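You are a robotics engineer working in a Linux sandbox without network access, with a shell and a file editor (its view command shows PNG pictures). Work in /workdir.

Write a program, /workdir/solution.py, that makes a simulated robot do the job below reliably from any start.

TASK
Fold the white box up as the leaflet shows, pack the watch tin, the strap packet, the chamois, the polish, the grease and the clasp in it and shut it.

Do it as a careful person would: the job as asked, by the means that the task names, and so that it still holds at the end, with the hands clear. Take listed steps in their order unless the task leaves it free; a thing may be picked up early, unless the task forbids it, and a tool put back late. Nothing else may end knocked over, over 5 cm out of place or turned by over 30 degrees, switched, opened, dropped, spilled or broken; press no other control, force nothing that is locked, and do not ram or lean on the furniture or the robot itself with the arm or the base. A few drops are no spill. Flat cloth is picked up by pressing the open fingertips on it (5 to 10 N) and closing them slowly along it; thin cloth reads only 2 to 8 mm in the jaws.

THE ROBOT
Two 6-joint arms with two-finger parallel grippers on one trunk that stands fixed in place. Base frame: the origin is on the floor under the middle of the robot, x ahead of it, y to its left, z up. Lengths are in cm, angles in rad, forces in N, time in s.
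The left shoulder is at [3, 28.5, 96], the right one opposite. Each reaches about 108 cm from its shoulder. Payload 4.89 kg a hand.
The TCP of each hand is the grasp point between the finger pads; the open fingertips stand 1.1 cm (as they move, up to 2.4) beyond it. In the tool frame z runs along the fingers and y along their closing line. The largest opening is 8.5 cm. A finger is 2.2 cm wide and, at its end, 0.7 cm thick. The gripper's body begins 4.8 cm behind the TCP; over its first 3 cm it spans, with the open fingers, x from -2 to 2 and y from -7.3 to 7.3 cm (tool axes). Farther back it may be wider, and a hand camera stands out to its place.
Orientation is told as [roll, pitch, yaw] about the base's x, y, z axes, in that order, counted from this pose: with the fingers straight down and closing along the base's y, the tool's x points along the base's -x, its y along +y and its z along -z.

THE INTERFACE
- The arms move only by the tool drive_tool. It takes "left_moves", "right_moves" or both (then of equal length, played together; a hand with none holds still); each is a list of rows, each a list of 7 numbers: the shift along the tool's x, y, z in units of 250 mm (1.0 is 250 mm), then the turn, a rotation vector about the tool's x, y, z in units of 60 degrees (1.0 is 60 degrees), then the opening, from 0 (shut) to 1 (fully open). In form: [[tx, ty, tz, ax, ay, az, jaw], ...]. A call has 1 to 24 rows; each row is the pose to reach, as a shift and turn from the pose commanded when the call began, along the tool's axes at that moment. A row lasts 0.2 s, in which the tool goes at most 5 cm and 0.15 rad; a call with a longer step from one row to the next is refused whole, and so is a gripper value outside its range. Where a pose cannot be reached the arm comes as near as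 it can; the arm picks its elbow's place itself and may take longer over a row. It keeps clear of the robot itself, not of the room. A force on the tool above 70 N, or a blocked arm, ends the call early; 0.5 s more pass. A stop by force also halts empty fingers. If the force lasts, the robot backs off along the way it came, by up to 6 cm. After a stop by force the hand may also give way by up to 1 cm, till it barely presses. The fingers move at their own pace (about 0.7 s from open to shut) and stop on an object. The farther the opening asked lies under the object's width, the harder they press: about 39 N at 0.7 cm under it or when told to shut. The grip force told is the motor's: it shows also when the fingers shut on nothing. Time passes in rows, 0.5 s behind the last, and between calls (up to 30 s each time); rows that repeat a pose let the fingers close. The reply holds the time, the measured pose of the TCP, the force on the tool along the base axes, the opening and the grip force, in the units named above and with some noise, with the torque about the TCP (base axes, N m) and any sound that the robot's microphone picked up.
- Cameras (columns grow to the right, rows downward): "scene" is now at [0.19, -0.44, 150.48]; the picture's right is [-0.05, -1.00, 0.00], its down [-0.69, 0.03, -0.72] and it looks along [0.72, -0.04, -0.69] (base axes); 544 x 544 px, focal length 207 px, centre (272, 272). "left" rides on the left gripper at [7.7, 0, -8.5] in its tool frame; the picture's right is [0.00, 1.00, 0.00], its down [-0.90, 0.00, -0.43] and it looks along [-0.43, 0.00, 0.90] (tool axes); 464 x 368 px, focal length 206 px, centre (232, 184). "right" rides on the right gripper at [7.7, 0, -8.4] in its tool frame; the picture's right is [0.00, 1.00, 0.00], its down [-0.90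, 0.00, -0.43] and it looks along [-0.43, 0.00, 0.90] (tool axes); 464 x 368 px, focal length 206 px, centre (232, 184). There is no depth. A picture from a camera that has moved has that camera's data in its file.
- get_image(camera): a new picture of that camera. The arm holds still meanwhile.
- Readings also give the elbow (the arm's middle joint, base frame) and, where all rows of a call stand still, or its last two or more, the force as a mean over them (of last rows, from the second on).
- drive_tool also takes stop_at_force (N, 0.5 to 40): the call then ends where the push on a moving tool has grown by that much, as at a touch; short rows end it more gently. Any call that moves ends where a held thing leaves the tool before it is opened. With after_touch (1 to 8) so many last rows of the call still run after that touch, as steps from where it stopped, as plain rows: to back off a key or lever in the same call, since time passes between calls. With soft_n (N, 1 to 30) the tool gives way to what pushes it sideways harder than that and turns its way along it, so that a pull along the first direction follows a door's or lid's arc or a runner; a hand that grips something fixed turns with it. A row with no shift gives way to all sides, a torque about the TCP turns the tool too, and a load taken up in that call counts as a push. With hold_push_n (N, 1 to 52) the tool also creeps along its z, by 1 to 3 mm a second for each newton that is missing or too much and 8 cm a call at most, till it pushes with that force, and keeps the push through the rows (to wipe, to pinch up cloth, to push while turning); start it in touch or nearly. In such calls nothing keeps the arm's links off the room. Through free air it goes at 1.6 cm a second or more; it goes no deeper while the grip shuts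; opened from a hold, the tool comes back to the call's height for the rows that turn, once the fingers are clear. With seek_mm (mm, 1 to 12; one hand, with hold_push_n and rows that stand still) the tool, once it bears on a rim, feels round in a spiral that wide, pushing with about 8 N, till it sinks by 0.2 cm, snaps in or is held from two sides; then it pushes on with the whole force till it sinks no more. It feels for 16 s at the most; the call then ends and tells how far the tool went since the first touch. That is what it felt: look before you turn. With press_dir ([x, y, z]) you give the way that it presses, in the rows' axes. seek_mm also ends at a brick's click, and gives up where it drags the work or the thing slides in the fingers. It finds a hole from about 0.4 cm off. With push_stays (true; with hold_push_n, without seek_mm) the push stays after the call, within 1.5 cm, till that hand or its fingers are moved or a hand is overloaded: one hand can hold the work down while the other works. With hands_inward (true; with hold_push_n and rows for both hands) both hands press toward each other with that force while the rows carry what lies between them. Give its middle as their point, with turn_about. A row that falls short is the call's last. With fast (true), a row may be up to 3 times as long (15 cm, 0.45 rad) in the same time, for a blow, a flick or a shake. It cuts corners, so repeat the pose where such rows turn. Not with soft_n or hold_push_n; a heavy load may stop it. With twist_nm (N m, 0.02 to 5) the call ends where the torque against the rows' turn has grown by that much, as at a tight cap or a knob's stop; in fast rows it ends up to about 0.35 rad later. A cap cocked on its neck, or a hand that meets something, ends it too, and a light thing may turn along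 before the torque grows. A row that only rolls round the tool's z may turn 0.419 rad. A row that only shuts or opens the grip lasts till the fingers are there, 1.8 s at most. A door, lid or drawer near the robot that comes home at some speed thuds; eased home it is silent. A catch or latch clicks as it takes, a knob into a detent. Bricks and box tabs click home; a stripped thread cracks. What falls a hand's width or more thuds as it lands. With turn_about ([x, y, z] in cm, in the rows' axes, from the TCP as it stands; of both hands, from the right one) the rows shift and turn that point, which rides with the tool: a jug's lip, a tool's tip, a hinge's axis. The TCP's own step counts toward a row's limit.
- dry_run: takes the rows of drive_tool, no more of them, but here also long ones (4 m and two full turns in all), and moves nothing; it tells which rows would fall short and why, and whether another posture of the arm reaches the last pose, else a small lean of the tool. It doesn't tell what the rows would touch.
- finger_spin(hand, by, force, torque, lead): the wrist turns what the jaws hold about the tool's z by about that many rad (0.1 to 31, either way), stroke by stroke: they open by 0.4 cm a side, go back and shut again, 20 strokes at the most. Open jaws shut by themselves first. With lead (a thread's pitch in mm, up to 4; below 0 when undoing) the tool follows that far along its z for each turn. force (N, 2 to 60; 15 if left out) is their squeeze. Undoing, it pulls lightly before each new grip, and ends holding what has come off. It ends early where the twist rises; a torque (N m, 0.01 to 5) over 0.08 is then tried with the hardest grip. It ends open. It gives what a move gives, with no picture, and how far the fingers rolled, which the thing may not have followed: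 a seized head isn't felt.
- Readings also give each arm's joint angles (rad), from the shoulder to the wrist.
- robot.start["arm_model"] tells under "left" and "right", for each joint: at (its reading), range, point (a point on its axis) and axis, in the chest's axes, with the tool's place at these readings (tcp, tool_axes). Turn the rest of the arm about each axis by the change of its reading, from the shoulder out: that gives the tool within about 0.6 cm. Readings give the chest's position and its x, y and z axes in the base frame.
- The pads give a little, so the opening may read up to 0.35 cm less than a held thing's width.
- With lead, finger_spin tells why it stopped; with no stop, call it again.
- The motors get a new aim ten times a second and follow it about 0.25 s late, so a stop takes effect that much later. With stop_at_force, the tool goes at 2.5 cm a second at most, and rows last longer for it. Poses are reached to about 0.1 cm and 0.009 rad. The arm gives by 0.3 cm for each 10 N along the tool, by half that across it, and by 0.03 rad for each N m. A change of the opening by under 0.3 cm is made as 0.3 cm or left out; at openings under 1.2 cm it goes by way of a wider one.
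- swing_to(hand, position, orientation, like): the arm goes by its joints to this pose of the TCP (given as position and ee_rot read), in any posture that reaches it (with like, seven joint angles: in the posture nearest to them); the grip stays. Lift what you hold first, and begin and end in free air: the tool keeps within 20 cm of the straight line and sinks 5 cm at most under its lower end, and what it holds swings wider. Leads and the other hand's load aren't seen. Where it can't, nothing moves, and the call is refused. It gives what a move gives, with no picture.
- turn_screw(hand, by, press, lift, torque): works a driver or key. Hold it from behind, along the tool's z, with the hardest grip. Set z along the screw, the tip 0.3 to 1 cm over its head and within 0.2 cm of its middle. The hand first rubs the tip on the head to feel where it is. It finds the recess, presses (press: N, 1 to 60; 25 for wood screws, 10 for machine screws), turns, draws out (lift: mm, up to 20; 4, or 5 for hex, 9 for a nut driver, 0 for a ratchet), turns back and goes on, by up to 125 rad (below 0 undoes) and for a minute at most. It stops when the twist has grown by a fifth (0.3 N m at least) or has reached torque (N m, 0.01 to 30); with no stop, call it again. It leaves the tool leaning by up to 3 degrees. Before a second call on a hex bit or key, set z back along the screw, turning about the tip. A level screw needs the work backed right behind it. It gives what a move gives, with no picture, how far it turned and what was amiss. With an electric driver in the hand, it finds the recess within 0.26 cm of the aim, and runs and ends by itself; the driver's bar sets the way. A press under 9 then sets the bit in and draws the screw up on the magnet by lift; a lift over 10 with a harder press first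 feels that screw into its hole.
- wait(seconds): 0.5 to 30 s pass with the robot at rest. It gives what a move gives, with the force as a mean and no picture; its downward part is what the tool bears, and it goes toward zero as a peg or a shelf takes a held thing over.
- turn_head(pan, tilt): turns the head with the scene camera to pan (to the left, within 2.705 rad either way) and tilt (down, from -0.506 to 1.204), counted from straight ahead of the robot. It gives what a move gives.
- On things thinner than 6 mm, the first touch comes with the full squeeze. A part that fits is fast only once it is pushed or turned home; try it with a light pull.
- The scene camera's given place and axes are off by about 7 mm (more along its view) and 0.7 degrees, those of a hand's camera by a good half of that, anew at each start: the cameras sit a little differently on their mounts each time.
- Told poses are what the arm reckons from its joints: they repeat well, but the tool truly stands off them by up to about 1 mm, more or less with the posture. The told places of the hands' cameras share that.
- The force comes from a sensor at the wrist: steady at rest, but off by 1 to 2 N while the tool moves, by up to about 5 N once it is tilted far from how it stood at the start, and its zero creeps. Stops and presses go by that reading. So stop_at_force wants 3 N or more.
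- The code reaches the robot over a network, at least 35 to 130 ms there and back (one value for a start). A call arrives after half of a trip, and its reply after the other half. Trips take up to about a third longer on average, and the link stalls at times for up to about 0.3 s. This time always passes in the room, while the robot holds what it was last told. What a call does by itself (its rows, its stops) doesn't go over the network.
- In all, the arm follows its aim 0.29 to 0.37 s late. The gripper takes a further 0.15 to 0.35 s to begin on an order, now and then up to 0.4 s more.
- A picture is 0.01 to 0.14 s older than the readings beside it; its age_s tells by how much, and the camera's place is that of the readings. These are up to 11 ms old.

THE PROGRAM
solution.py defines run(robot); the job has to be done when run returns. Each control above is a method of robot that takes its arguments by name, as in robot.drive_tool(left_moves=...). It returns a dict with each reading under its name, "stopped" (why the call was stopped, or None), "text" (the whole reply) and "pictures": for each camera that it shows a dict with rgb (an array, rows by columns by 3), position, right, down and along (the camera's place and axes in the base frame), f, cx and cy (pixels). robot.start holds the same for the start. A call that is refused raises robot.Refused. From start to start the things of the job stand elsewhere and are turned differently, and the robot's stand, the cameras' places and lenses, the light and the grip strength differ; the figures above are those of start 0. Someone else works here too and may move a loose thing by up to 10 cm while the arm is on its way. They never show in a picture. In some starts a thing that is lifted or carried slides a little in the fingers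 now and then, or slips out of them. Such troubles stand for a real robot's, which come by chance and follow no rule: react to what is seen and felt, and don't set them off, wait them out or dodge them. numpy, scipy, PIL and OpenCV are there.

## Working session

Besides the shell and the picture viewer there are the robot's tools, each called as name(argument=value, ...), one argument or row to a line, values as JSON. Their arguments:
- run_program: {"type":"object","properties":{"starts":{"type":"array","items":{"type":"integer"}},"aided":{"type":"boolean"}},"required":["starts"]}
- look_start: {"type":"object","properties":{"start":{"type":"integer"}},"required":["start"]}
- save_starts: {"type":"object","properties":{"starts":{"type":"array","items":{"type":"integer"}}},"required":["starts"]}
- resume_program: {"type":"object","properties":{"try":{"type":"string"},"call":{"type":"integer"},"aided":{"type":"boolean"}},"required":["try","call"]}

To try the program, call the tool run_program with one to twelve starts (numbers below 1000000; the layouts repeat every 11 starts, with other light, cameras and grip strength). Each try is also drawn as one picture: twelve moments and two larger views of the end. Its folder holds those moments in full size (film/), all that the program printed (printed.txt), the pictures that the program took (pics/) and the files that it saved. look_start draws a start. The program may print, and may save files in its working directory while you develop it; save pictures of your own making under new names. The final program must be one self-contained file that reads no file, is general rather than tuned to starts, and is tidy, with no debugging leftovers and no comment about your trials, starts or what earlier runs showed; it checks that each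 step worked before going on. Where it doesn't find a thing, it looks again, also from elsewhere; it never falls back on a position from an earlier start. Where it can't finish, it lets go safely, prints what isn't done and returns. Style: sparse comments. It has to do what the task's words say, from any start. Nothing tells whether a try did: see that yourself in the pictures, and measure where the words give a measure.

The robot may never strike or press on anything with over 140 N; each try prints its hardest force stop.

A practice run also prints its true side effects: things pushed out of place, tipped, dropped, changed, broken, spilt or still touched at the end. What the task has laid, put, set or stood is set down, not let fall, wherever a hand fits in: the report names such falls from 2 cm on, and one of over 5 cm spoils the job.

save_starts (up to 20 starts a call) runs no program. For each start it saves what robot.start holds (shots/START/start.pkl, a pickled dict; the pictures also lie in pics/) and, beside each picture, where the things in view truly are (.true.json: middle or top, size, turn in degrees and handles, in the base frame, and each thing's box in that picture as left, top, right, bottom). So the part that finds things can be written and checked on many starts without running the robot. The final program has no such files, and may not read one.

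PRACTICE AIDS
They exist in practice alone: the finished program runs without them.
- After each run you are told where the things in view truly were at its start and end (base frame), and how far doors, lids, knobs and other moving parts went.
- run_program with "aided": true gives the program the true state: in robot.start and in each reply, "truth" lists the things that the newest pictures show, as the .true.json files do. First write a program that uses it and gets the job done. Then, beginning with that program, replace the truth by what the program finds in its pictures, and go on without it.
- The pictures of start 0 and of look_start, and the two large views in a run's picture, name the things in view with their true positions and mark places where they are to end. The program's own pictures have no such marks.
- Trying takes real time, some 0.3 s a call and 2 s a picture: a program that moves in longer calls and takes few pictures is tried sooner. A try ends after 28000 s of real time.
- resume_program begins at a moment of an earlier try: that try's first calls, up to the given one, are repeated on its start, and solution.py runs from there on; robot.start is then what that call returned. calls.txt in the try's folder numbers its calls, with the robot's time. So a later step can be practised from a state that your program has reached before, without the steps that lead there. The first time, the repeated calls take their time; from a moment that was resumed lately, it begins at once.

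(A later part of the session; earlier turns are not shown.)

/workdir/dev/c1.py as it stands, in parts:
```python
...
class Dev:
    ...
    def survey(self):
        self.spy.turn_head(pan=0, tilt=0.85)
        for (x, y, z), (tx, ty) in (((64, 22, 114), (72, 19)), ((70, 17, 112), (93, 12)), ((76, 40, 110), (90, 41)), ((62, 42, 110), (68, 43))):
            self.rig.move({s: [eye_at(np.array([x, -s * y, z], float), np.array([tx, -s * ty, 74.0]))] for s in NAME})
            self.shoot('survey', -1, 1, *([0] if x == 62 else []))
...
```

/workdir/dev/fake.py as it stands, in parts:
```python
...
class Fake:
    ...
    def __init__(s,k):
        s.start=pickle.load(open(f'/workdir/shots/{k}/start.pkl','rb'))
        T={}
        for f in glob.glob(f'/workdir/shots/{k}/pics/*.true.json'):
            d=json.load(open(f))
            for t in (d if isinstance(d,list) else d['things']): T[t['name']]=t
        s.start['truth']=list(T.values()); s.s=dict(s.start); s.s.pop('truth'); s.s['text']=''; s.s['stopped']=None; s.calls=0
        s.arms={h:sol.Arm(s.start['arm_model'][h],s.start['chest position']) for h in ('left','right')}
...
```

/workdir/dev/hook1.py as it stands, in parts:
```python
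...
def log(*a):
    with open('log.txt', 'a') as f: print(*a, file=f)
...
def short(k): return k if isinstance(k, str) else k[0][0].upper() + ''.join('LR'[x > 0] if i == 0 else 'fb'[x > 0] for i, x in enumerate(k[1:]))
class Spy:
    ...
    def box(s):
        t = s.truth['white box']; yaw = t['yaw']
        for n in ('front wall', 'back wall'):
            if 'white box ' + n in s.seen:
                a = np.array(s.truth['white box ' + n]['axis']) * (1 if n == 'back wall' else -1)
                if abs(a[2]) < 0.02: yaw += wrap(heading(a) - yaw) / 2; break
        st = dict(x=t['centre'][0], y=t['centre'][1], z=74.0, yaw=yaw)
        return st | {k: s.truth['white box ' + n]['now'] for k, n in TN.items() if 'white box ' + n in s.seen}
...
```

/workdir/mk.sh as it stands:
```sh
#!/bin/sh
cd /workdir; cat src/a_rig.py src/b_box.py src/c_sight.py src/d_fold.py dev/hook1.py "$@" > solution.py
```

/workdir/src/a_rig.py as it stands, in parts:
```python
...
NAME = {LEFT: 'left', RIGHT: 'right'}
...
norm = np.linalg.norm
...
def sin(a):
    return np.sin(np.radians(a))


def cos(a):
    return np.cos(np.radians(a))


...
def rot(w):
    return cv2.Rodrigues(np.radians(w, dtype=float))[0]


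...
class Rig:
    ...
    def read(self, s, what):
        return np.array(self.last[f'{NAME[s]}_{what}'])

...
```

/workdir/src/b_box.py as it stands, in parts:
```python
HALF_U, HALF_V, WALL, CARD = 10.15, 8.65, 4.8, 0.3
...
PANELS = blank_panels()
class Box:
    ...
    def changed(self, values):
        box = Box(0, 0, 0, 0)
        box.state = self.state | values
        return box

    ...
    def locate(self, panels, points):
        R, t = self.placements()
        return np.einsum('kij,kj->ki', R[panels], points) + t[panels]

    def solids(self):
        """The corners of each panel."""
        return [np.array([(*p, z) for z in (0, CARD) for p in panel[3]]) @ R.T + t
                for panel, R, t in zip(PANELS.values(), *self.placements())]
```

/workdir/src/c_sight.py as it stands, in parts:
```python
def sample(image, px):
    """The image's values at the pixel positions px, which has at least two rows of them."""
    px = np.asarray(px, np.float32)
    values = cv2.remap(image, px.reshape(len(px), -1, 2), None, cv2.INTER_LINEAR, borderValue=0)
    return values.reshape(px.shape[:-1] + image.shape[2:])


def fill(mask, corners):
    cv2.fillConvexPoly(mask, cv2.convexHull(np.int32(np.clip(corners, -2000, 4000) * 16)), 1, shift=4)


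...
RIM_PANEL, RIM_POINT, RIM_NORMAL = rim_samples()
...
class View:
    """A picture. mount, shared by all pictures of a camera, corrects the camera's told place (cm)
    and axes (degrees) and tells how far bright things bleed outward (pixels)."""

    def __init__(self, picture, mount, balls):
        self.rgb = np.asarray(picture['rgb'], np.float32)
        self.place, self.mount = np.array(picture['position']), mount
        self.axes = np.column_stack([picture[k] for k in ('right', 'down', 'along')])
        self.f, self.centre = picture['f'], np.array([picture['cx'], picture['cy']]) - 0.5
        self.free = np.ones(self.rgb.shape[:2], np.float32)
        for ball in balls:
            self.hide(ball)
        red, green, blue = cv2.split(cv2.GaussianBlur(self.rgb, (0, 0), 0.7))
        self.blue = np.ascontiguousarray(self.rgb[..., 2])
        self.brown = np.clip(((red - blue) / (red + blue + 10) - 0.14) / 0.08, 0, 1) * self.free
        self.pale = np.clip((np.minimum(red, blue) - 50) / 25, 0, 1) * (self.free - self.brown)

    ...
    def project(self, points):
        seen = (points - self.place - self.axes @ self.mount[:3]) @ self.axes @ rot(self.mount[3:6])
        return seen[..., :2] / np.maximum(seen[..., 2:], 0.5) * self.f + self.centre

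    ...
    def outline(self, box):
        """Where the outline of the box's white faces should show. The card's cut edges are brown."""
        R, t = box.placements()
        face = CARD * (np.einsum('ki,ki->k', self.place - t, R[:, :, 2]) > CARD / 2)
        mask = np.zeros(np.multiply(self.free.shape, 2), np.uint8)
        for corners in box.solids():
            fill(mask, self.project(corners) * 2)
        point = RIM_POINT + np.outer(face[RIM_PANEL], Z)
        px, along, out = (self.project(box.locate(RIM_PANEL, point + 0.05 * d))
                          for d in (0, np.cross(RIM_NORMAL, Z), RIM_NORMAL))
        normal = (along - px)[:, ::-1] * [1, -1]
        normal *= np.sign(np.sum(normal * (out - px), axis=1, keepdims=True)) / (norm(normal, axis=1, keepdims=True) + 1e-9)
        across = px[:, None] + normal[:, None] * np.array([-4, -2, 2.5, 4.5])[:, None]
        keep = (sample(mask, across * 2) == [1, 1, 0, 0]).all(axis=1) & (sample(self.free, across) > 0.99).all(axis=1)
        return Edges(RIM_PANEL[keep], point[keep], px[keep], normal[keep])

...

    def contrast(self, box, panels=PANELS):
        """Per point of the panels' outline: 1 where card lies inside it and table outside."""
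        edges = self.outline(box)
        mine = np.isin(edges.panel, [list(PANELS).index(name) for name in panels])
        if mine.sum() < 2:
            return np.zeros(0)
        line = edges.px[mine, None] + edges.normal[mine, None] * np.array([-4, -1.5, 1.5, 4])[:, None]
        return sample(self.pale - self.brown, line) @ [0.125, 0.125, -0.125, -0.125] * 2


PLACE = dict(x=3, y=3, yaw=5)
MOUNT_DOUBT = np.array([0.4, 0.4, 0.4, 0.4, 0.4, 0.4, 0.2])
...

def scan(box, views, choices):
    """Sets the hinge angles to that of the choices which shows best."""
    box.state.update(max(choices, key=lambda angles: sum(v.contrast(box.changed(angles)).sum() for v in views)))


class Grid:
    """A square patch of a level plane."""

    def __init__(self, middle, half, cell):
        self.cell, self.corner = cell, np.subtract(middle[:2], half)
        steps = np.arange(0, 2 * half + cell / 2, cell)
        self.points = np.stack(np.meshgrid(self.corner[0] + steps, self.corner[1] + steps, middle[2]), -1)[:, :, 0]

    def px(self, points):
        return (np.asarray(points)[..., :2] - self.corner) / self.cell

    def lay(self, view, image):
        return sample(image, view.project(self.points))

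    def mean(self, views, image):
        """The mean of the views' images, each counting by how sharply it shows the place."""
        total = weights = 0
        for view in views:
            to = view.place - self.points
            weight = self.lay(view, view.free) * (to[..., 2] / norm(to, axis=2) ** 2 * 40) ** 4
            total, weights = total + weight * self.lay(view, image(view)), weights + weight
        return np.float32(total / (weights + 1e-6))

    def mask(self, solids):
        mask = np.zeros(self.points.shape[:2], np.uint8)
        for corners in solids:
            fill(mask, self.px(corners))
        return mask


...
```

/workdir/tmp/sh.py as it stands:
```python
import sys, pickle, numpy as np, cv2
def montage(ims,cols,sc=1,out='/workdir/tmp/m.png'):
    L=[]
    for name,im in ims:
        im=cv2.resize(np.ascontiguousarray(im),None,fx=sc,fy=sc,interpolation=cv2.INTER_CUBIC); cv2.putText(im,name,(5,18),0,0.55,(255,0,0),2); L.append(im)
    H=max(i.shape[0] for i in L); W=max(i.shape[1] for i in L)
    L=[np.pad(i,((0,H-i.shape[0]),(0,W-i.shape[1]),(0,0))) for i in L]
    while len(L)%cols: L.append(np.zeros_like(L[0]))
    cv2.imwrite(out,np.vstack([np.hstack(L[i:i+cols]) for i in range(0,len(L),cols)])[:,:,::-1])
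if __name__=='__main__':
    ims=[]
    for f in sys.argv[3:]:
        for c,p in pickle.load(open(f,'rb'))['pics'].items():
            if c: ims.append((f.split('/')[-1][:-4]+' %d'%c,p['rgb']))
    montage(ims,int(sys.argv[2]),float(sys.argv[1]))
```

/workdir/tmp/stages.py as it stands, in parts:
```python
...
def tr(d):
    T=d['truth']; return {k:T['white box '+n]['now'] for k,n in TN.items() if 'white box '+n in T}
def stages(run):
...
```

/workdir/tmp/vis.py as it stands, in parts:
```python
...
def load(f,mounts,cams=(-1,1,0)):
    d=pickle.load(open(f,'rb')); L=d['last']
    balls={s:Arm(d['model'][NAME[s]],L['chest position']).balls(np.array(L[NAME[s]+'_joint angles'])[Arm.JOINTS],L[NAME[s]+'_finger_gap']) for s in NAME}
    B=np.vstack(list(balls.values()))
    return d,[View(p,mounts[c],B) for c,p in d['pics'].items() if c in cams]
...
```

View /workdir/tmp/m.png

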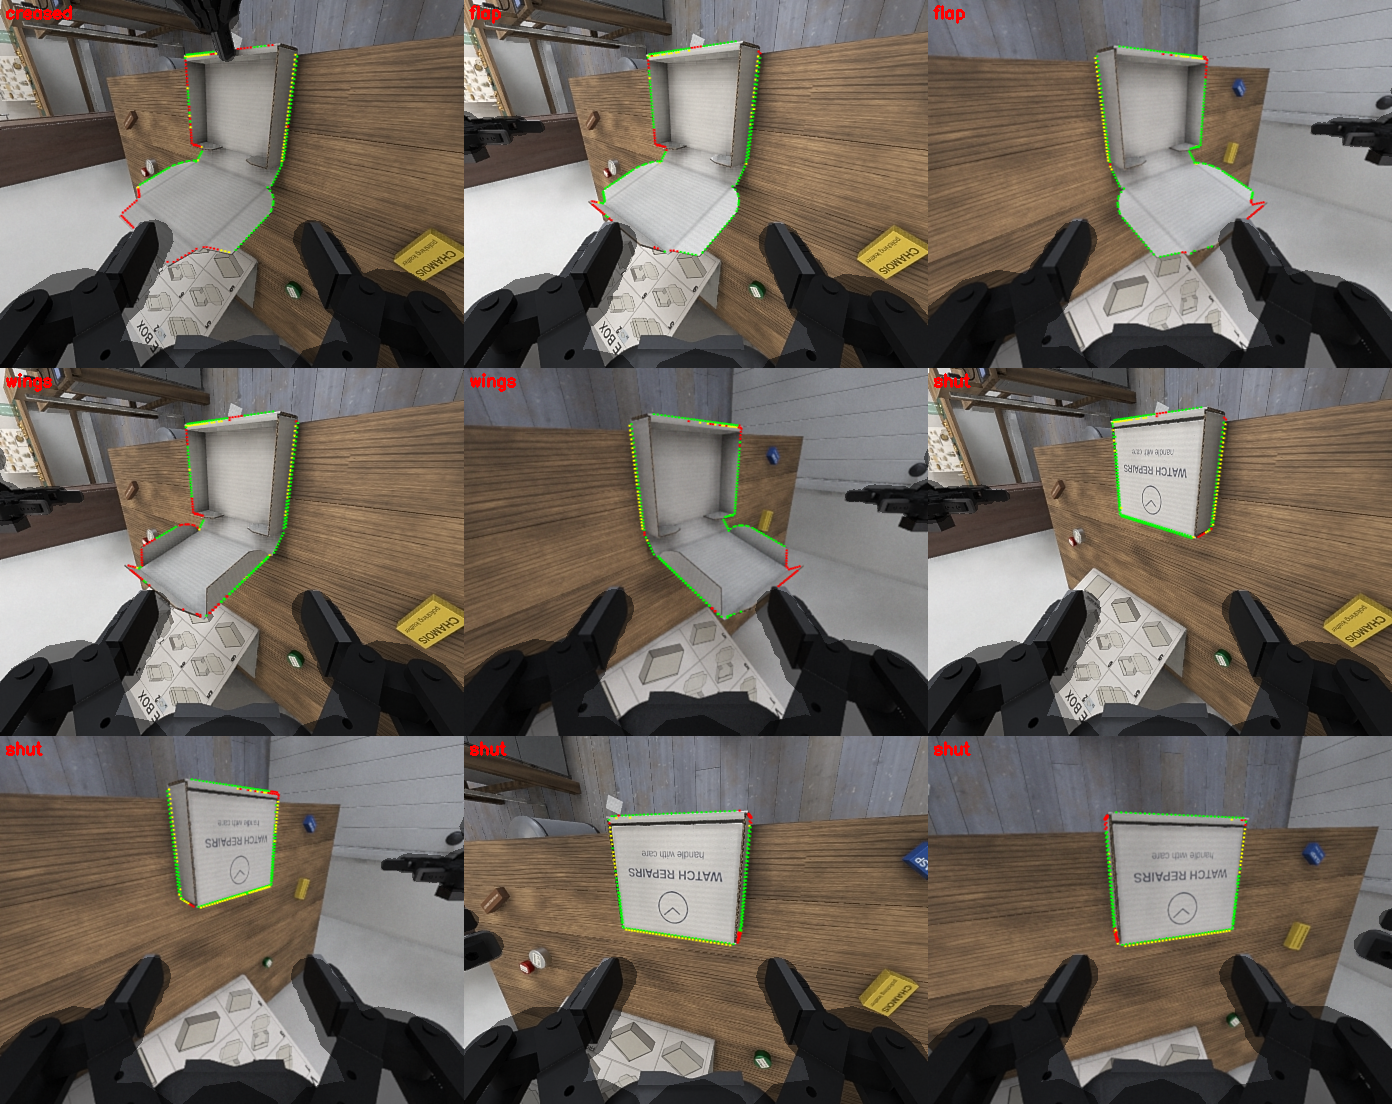

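```bash
cd /workdir; python3 - <<'E'
s=open('src/c_sight.py').read()
a=s.index("    def contrast("); b=s.index("PLACE = dict")
s=s[:a]+'''    def rim_score(self, box, panels):
        """How much of the panels' raised rims lies along edges in the picture."""
        mine = np.isin(RIM_PANEL, [list(PANELS).index(name) for name in panels])
        a, b = (box.locate(RIM_PANEL[mine], RIM_POINT[mine] + Z * CARD / 2 + k * np.cross(RIM_NORMAL[mine], Z))
                for k in (-0.3, 0.3))
        raised, a, b = a[:, 2] > box.state['z'] + 1.5, self.project(a), self.project(b)
        length = norm(b - a, axis=1) + 1e-9
        along = (b - a) / length[:, None]
        normal = along[:, ::-1] * [1, -1]
        slope = sample(self.slope, (a + b)[:, None] / 2 + normal[:, None] * np.linspace(-1.5, 1.5, 5)[:, None])
        across, lengthwise = (np.abs(np.einsum('kij,kj->ki', slope, d)) for d in (normal, along))
        return np.tanh(np.maximum(across - 2 * lengthwise, 0).mean(axis=1) / 0.05) @ (raised * np.minimum(length / 3, 1))


'''+s[b:]
a=s.index("def scan("); b=s.index("class Grid")
s=s[:a]+'''def scan(box, views, panels, choices):
    """Sets the hinge angles to that of the choices at which the panels show best."""
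    box.state.update(max(choices, key=lambda angles: sum(v.rim_score(box.changed(angles), panels) for v in views)))


'''+s[b:]
s=s.replace('''        self.brown = np.clip(''','''        self.slope = np.dstack(np.gradient(np.log(blue + 20))[::-1]) * self.free[..., None]
        self.brown = np.clip(''')
s=s.replace('''        for corners in box.solids():
            fill(mask, self.project(corners) * 2)
        point =''','''        for corners, top in zip(box.solids(), face > 0):
            fill(mask, self.project(np.split(corners, 2)[int(top)]) * 2)
        point =''').replace("np.array([-4, -2, 2.5, 4.5])","np.array([-4, -2, 1.2, 4.5])")
open('src/c_sight.py','w').write(s)
s=open('tmp/stages.py').read()
s=s.replace("        moved=[","""        def prof(name,panels,rng):
            sc=np.array([sum(v.rim_score(box.changed({name:a}),panels) for v in vs) for a in rng]); i=sc.argmax(); far=np.abs(np.array(rng)-rng[i])>20
            return '%s=%d(%.0f vs %.0f@%d)'%(short(name),rng[i],sc[i],sc[far].max(),np.array(rng)[far][sc[far].argmax()])
        if tag in('creased','flap','wings','shut'):
            scan(box,vs,['back','lid']+([('wing',1),('wing',-1),'flap'] if tag=='creased' else []),[dict(back=b,lid=l-b) for b in range(10,100,3) for l in range(b,b+105,2)])
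            print('   scan',st['back'],st['lid'],end=' ')
        moved=[""")
s=s.replace("        out+=[","""        if tag in('side','ears'): print('      ',*[prof(('side',q),[('side',q)],range(20,130,3)) for q in NAME if st['side',q]>5],*[prof(('ear',q,e),[('ear',q,e)],range(-60,130,4)) for q in NAME for e in NAME if st['side',q]>5])
        if tag in('creased','flap','wings'): print('      ',*[prof(n,[n],range(-20,130,3)) for n in ('flap',('wing',-1),('wing',1))])
        out+=[""")
open('tmp/stages.py','w').write(s)
E
./mk.sh dev/c1.py;  python3 tmp/stages.py 12:21 runs/048_start2 runs/048_start7 runs/048_start9 | grep -v "dragged\|held\|turned"
```

```text
runs/048_start2
side     q 0.89 n 191 err  0.04 -0.00 -0.29  SL=79/80 ELf=-31/-27 ELb=-28
       SL=80(27 vs 16@101) ELf=-12(7 vs 6@88) ELb=-24(8 vs 2@-48)
side     q 0.93 n 211 err -0.07  0.01  0.12  SL=79/79 ELf=-26/-26 ELb=-27/-26 SR=80/81 ERf=-32/-34 ERb=-34/-34
       SL=83(11 vs 3@128) SR=83(25 vs 5@59) ELf=-24(13 vs 8@92) ELb=-24(7 vs 3@4) ERf=4(9 vs 8@-32) ERb=-36(9 vs 7@8)
ears     q 0.91 n 198 err -0.08 -0.04  0.14  SL=79/79 ELf=-26/-26 ELb=-27/-26 SR=74/75 ERf=85/85 ERb=89/89
       SL=80(11 vs 3@128) SR=74(21 vs 5@95) ELf=-24(12 vs 8@92) ELb=-24(8 vs 3@8) ERf=84(12 vs 5@12) ERb=88(7 vs 3@112)
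ears     q 0.86 n 173 err  0.00  0.03 -0.16  SL=76/76 ELf=85/85 ELb=89/90 SR=74/75 ERf=85/85 ERb=89/89
       SL=77(25 vs 6@110) SR=125(9 vs 7@77) ELf=84(11 vs 6@12) ELb=88(7 vs 2@12) ERf=84(13 vs 5@-4) ERb=88(5 vs 2@12)
braced   q 0.84 n 173 err -0.01  0.01 -0.05  SL=87/88 ELf=85/85 ELb=89/90 SR=74/75 ERf=85 ERb=89/89
wall     q 0.82 n 177 err -0.10 -0.02 -0.12  
   scan 55 24 creased  q 0.59 n 208 err  0.16 -0.02 -0.15  back=45 lid=33 flap=0
       flap=-2(14 vs 11@61) WL=1(33 vs 18@-20) WR=1(26 vs 21@127)
   scan 94 86 flap     q 0.47 n 456 err -0.16 -0.10  0.10  back=100 lid=73/33 flap=86/59
       flap=85(93 vs 65@109) WL=112(48 vs 40@73) WR=109(40 vs 29@64)
   scan 97 84 wings    q 0.57 n 377 err -0.14 -0.07 -0.65  back=98 lid=81/34 flap=86/59 WL=93/93 WR=93/93
       flap=-5(54 vs 50@16) WL=124(68 vs 66@34) WR=-20(43 vs 42@124)
   scan 88 92 shut     q 0.74 n 325 err -0.25 -0.04 -0.03  back=88/88 lid=94/94 flap=87 WL=93/93 WR=93/93
   scan 88 92 shut     q 0.69 n 339 err -0.10 -0.04  0.06  back=88/88 lid=94/94 flap=87/86 WL=93/93 WR=93/93
runs/048_start7
side     q 0.94 n 247 err -0.09 -0.22  0.07  SL=80/81 ELf=-32/-32 ELb=-32
       SL=83(25 vs 7@110) ELf=-36(9 vs 5@28) ELb=-32(9 vs 2@24)
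side     q 0.93 n 214 err  0.08  0.08 -0.29  SL=81/81 ELf=-32/-32 ELb=-33/-32 SR=81/82 ERf=-32 ERb=-36/-36
       SL=83(8 vs 2@128) SR=86(28 vs 5@65) ELf=-28(12 vs 9@92) ELb=-32(7 vs 3@4) ERf=4(11 vs 9@-36) ERb=-40(8 vs 8@4)
ears     q 0.90 n 205 err  0.11  0.03 -0.31  SL=81/81 ELf=-32/-32 ELb=-33/-32 SR=75/76 ERf=85/85 ERb=89/89
       SL=83(8 vs 3@128) SR=77(20 vs 4@128) ELf=-32(12 vs 9@92) ELb=-32(7 vs 3@4) ERf=84(11 vs 6@12) ERb=88(10 vs 2@-60)
ears     q 0.90 n 187 err  0.20  0.01 -0.04  SL=74/74 ELf=85/85 ELb=89/91 SR=75/76 ERf=85/85 ERb=89/89
       SL=77(26 vs 6@107) SR=128(10 vs 10@80) ELf=84(11 vs 6@12) ELb=92(9 vs 3@128) ERf=84(15 vs 6@44) ERb=88(5 vs 2@16)
braced   q 0.83 n 186 err  0.15  0.04  0.16  SL=85/85 ELf=85/85 ELb=89/91 SR=75 ERf=85 ERb=89/89
wall     q 0.77 n 184 err  0.18  0.03 -0.24  
   scan 46 24 creased  q 0.54 n 203 err  0.37 -0.08 -0.02  back=35/36 lid=33 flap=1
       flap=-5(15 vs 11@85) WL=1(33 vs 20@-20) WR=7(30 vs 25@115)
   scan 97 82 flap     q 0.41 n 372 err -0.02  0.05  0.38  back=97 lid=73/24 flap=86/0
       flap=82(105 vs 71@103) WL=112(38 vs 33@55) WR=103(35 vs 22@55)
   scan 94 86 wings    q 0.49 n 378 err  0.16 -0.01  0.54  back=98 lid=82/24 flap=86/0 WL=93/2 WR=93/0
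       flap=55(53 vs 50@13) WL=124(73 vs 66@34) WR=124(51 vs 45@-20)
   scan 94 96 shut     q 0.12 n 334 err -0.47  1.61 11.13  back=97/35 lid=96/29 flap=87/0 WL=93/1 WR=93/0
   scan 97 82 shut     q 0.54 n 348 err  0.20  0.05 -0.08  back=97 lid=82/29 flap=87/0 WL=93/1 WR=93/0
runs/048_start9
side     q 0.85 n 239 err  0.07  0.05 -0.05  SR=80/82 ERf=-34/-33 ERb=-32
       SR=83(29 vs 7@104) ERf=-36(12 vs 7@-4) ERb=-32(9 vs 2@-56)
side     q 0.81 n 211 err -0.01 -0.13  0.15  SL=80/81 ELf=-32 ELb=-35/-34 SR=80/81 ERf=-32/-32 ERb=-32/-33
       SL=83(31 vs 7@62) SR=83(12 vs 6@62) ELf=4(10 vs 5@-32) ELb=8(7 vs 5@-48) ERf=-32(12 vs 10@92) ERb=-32(6 vs 2@12)
ears     q 0.83 n 191 err  0.06 -0.10  0.17  SL=76/77 ELf=85/85 ELb=89/89 SR=80/81 ERf=-33/-32 ERb=-32/-33
       SL=77(27 vs 5@113) SR=80(12 vs 8@50) ELf=84(11 vs 6@8) ELb=88(10 vs 3@12) ERf=-32(12 vs 11@92) ERb=-32(6 vs 2@12)
ears     q 0.84 n 194 err -0.01 -0.02 -0.12  SL=78/77 ELf=85/85 ELb=89/89 SR=75/76 ERf=85/84 ERb=89/89
       SL=128(7 vs 7@77) SR=77(22 vs 5@113) ELf=84(12 vs 6@112) ELb=88(5 vs 3@8) ERf=80(11 vs 5@12) ERb=88(7 vs 3@16)
braced   q 0.82 n 189 err  0.01 -0.07  0.30  SL=87/88 ELf=85/85 ELb=89/89 SR=75 ERf=85 ERb=89/89
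wall     q 0.81 n 184 err -0.02 -0.09  0.15  
   scan 55 20 creased  q 0.60 n 206 err  0.27 -0.14  0.06  back=44 lid=31 flap=0
       flap=1(16 vs 12@76) WL=-2(33 vs 13@49) WR=1(29 vs 22@124)
   scan 94 86 flap     q 0.25 n 367 err  0.16 -0.03  0.47  back=99 lid=69/33 flap=57/59
       flap=100(73 vs 41@124) WL=106(33 vs 30@49) WR=109(30 vs 28@61)
   scan 97 84 wings    q 0.60 n 434 err  0.17 -0.14 -0.04  back=98 lid=82/34 flap=74/59 WL=93/93 WR=93/93
       flap=-20(51 vs 51@16) WL=124(65 vs 62@34) WR=124(54 vs 46@-20)
   scan 91 90 shut     q 0.75 n 338 err -0.06 -0.15 -0.26  back=88/87 lid=93/94 flap=87/86 WL=93/93 WR=93/93
   scan 88 92 shut     q 0.74 n 338 err  0.02 -0.16 -0.10  back=88/87 lid=93/94 flap=87/86 WL=93/93 WR=93/93
```

```bash
cd /workdir; cat > tmp/col.py <<'E'
import sys; sys.path[:0]=['/workdir','/workdir/tmp']
from vis import *
import json
N=['watch tin','strap packet','chamois','polish','grease','clasp']
tiles={n:[] for n in N}; stats={}
for k in range(23):
    st=pickle.load(open(f'shots/{k}/start.pkl','rb'))
    for cam in ('left','right'):
        t=json.load(open(glob.glob(f'shots/{k}/pics/*{cam}.true.json')[0])); t=t if isinstance(t,list) else t.get('things',t); T={x['name']:x for x in t}
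        v=View(st['pictures'][cam],np.zeros(7),[])
        for n in N:
            if n not in T: continue
            x=T[n]; c=np.array([*x['centre'][:2],74+x['size'][2]]); px=v.project(c)
            if not(25<px[0]<440 and 25<px[1]<215): continue
            R=rot(Z*x['yaw']); g=np.arange(-7,7,0.1); P=np.stack(np.meshgrid(g,g,[0]),-1)[:,:,0]
            im=sample(v.rgb,v.project(c+P@R.T)); tiles[n].append((k,im.astype(np.uint8)))
            if k==0 or n not in stats: stats[n]=x
for n in N: print(n,len(tiles[n]),{a:b for a,b in stats.get(n,{}).items() if a in('size','yaw','tilt')})
rows=[]
for n in N:
    l=tiles[n][::max(1,len(tiles[n])//9)][:9]; r=[cv2.putText(im.copy(),str(k),(2,12),0,0.4,(255,255,0)) for k,im in l]; r+=[np.zeros((140,140,3),np.uint8)]*(9-len(r)); rows.append(np.hstack(r))
cv2.imwrite('tmp/m.png',np.vstack(rows)[...,::-1])
E
python3 tmp/col.py
```

```text
watch tin 6 {'size': [5.4, 5.4, 2.1], 'yaw': -82.0, 'tilt': 0}
strap packet 11 {'size': [10.0, 2.8, 1.8], 'yaw': -87.0, 'tilt': 0}
chamois 1 {'size': [6.2, 3.6, 1.7], 'yaw': -79.0, 'tilt': 0}
polish 13 {'size': [3.8, 3.8, 1.7], 'yaw': -176.0, 'tilt': 0}
grease 3 {'size': [3.4, 3.4, 1.7], 'yaw': -2.0, 'tilt': 0}
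clasp 13 {'size': [4.0, 2.6, 1.7], 'yaw': -130.0, 'tilt': 0}
```

View /workdir/tmp/m.png

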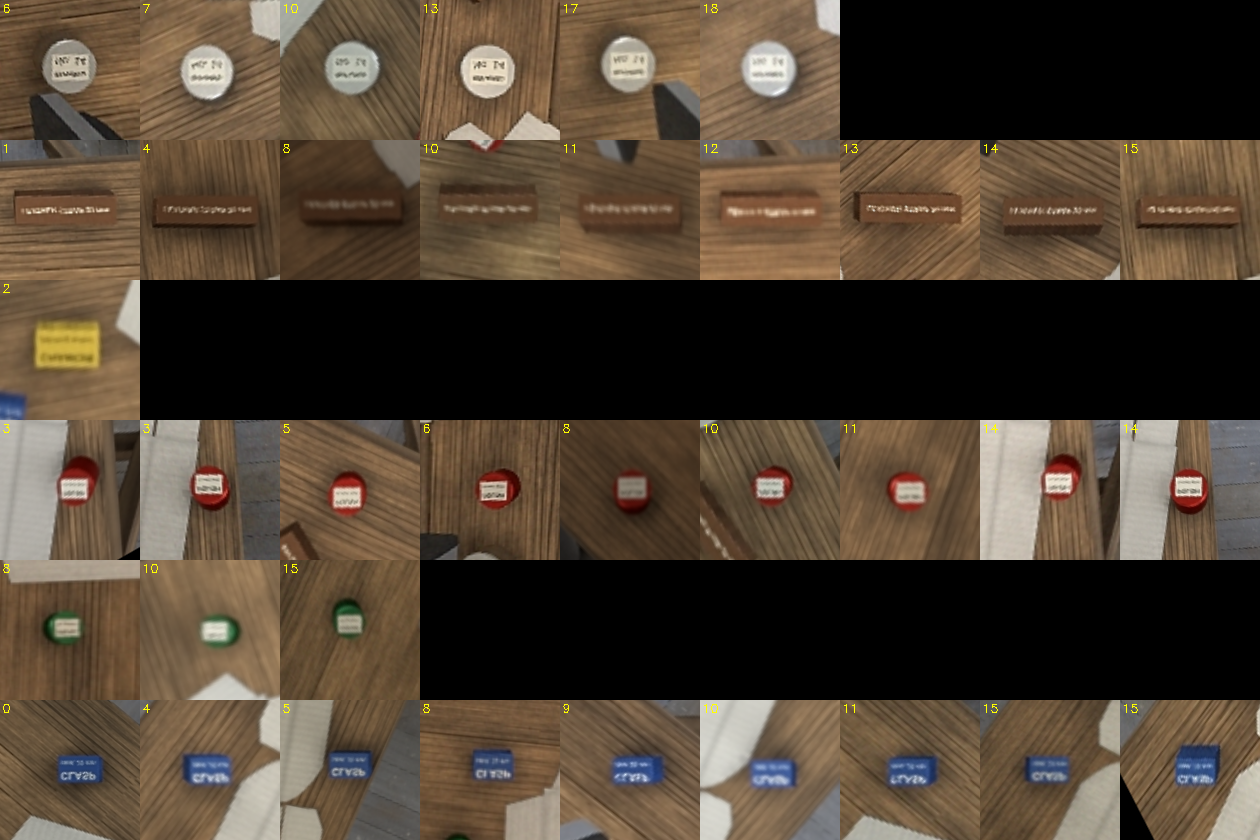

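```bash
cd /workdir; cat > tmp/col2.py <<'E'
import sys; sys.path[:0]=['/workdir','/workdir/tmp']
from vis import *
import json
N=['watch tin','strap packet','chamois','polish','grease','clasp']
S={n:[] for n in N+['table','card']}
def views():
    for k in range(23):
        st=pickle.load(open(f'shots/{k}/start.pkl','rb'))
        for cam in ('left','right'):
            t=json.load(open(glob.glob(f'shots/{k}/pics/*{cam}.true.json')[0])); t=t if isinstance(t,list) else t.get('things',t)
            yield View(st['pictures'][cam],np.zeros(7),[]),{x['name']:x for x in t}
    for f in glob.glob('runs/048_start*/*survey.pkl'):
        d,vs=load(f,{c:np.zeros(7) for c in (-1,1)},(-1,1))
        for v in vs: yield v,d['truth']
for v,T in views():
    L=np.log(cv2.GaussianBlur(v.rgb,(0,0),0.7)+10); C=np.dstack([L[...,0]-L[...,1],L[...,1]-L[...,2],L[...,1]])
    m=v.brown>0.5
    if m.sum()<5000: continue
    ref=np.median(C[m],0); S['table'].append([*ref,*(np.percentile(C[m],90,0)-np.percentile(C[m],10,0))/2.56]); C=np.float32(C-ref)
    for n in N+['card']:
        x=T.get(n.replace('card','white box'))
        if not x: continue
        c=np.array([*x['centre'][:2],74+x['size'][2]]); px=v.project(c)
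        if not(25<px[0]<440 and 25<px[1]<215) or sample(v.free,np.array([px,px]))[0]<1: continue
        R=rot(Z*x['yaw']); l,w=x['size'][:2]
        if l==w: P=np.array([(cos(a),sin(a),0) for a in range(0,360,10)])*l*0.43
        else: P=np.array([(a*l,b*w,0) for a in np.linspace(-.42,.42,12) for b in (-.33,.33)])
        S[n].append(np.median(sample(C,v.project(c+P@R.T)),0))
for n,l in S.items(): l=np.array(l); print(n,len(l),'mean',l.mean(0),'min',l.min(0),'max',l.max(0))
E
python3 tmp/col2.py
```

```text
watch tin 14 mean [-0.19 -0.22  0.59] min [-0.19 -0.23  0.47] max [-0.18 -0.21  0.84]
strap packet 19 mean [ 0.11  0.03 -0.23] min [ 0.07 -0.   -0.29] max [ 0.13  0.06 -0.14]
chamois 11 mean [-0.05  0.5   0.42] min [-0.06  0.38  0.22] max [-0.04  0.58  0.56]
polish 19 mean [ 0.33 -0.09 -0.27] min [-0.06 -0.2  -0.75] max [ 0.82 -0.02  0.43]
grease 10 mean [-0.3   0.04 -0.06] min [-0.66 -0.02 -0.21] max [-0.13  0.18  0.05]
clasp 24 mean [-0.32 -0.53  0.02] min [-0.44 -0.68 -0.3 ] max [-0.06 -0.18  0.26]
table 70 mean [0.21 0.29 4.61 0.02 0.03 0.14] min [0.16 0.23 4.17 0.01 0.02 0.1 ] max [0.28 0.35 4.94 0.03 0.06 0.36]
card 33 mean [-0.18 -0.23  0.67] min [-0.19 -0.24  0.58] max [-0.17 -0.22  0.8 ]
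```

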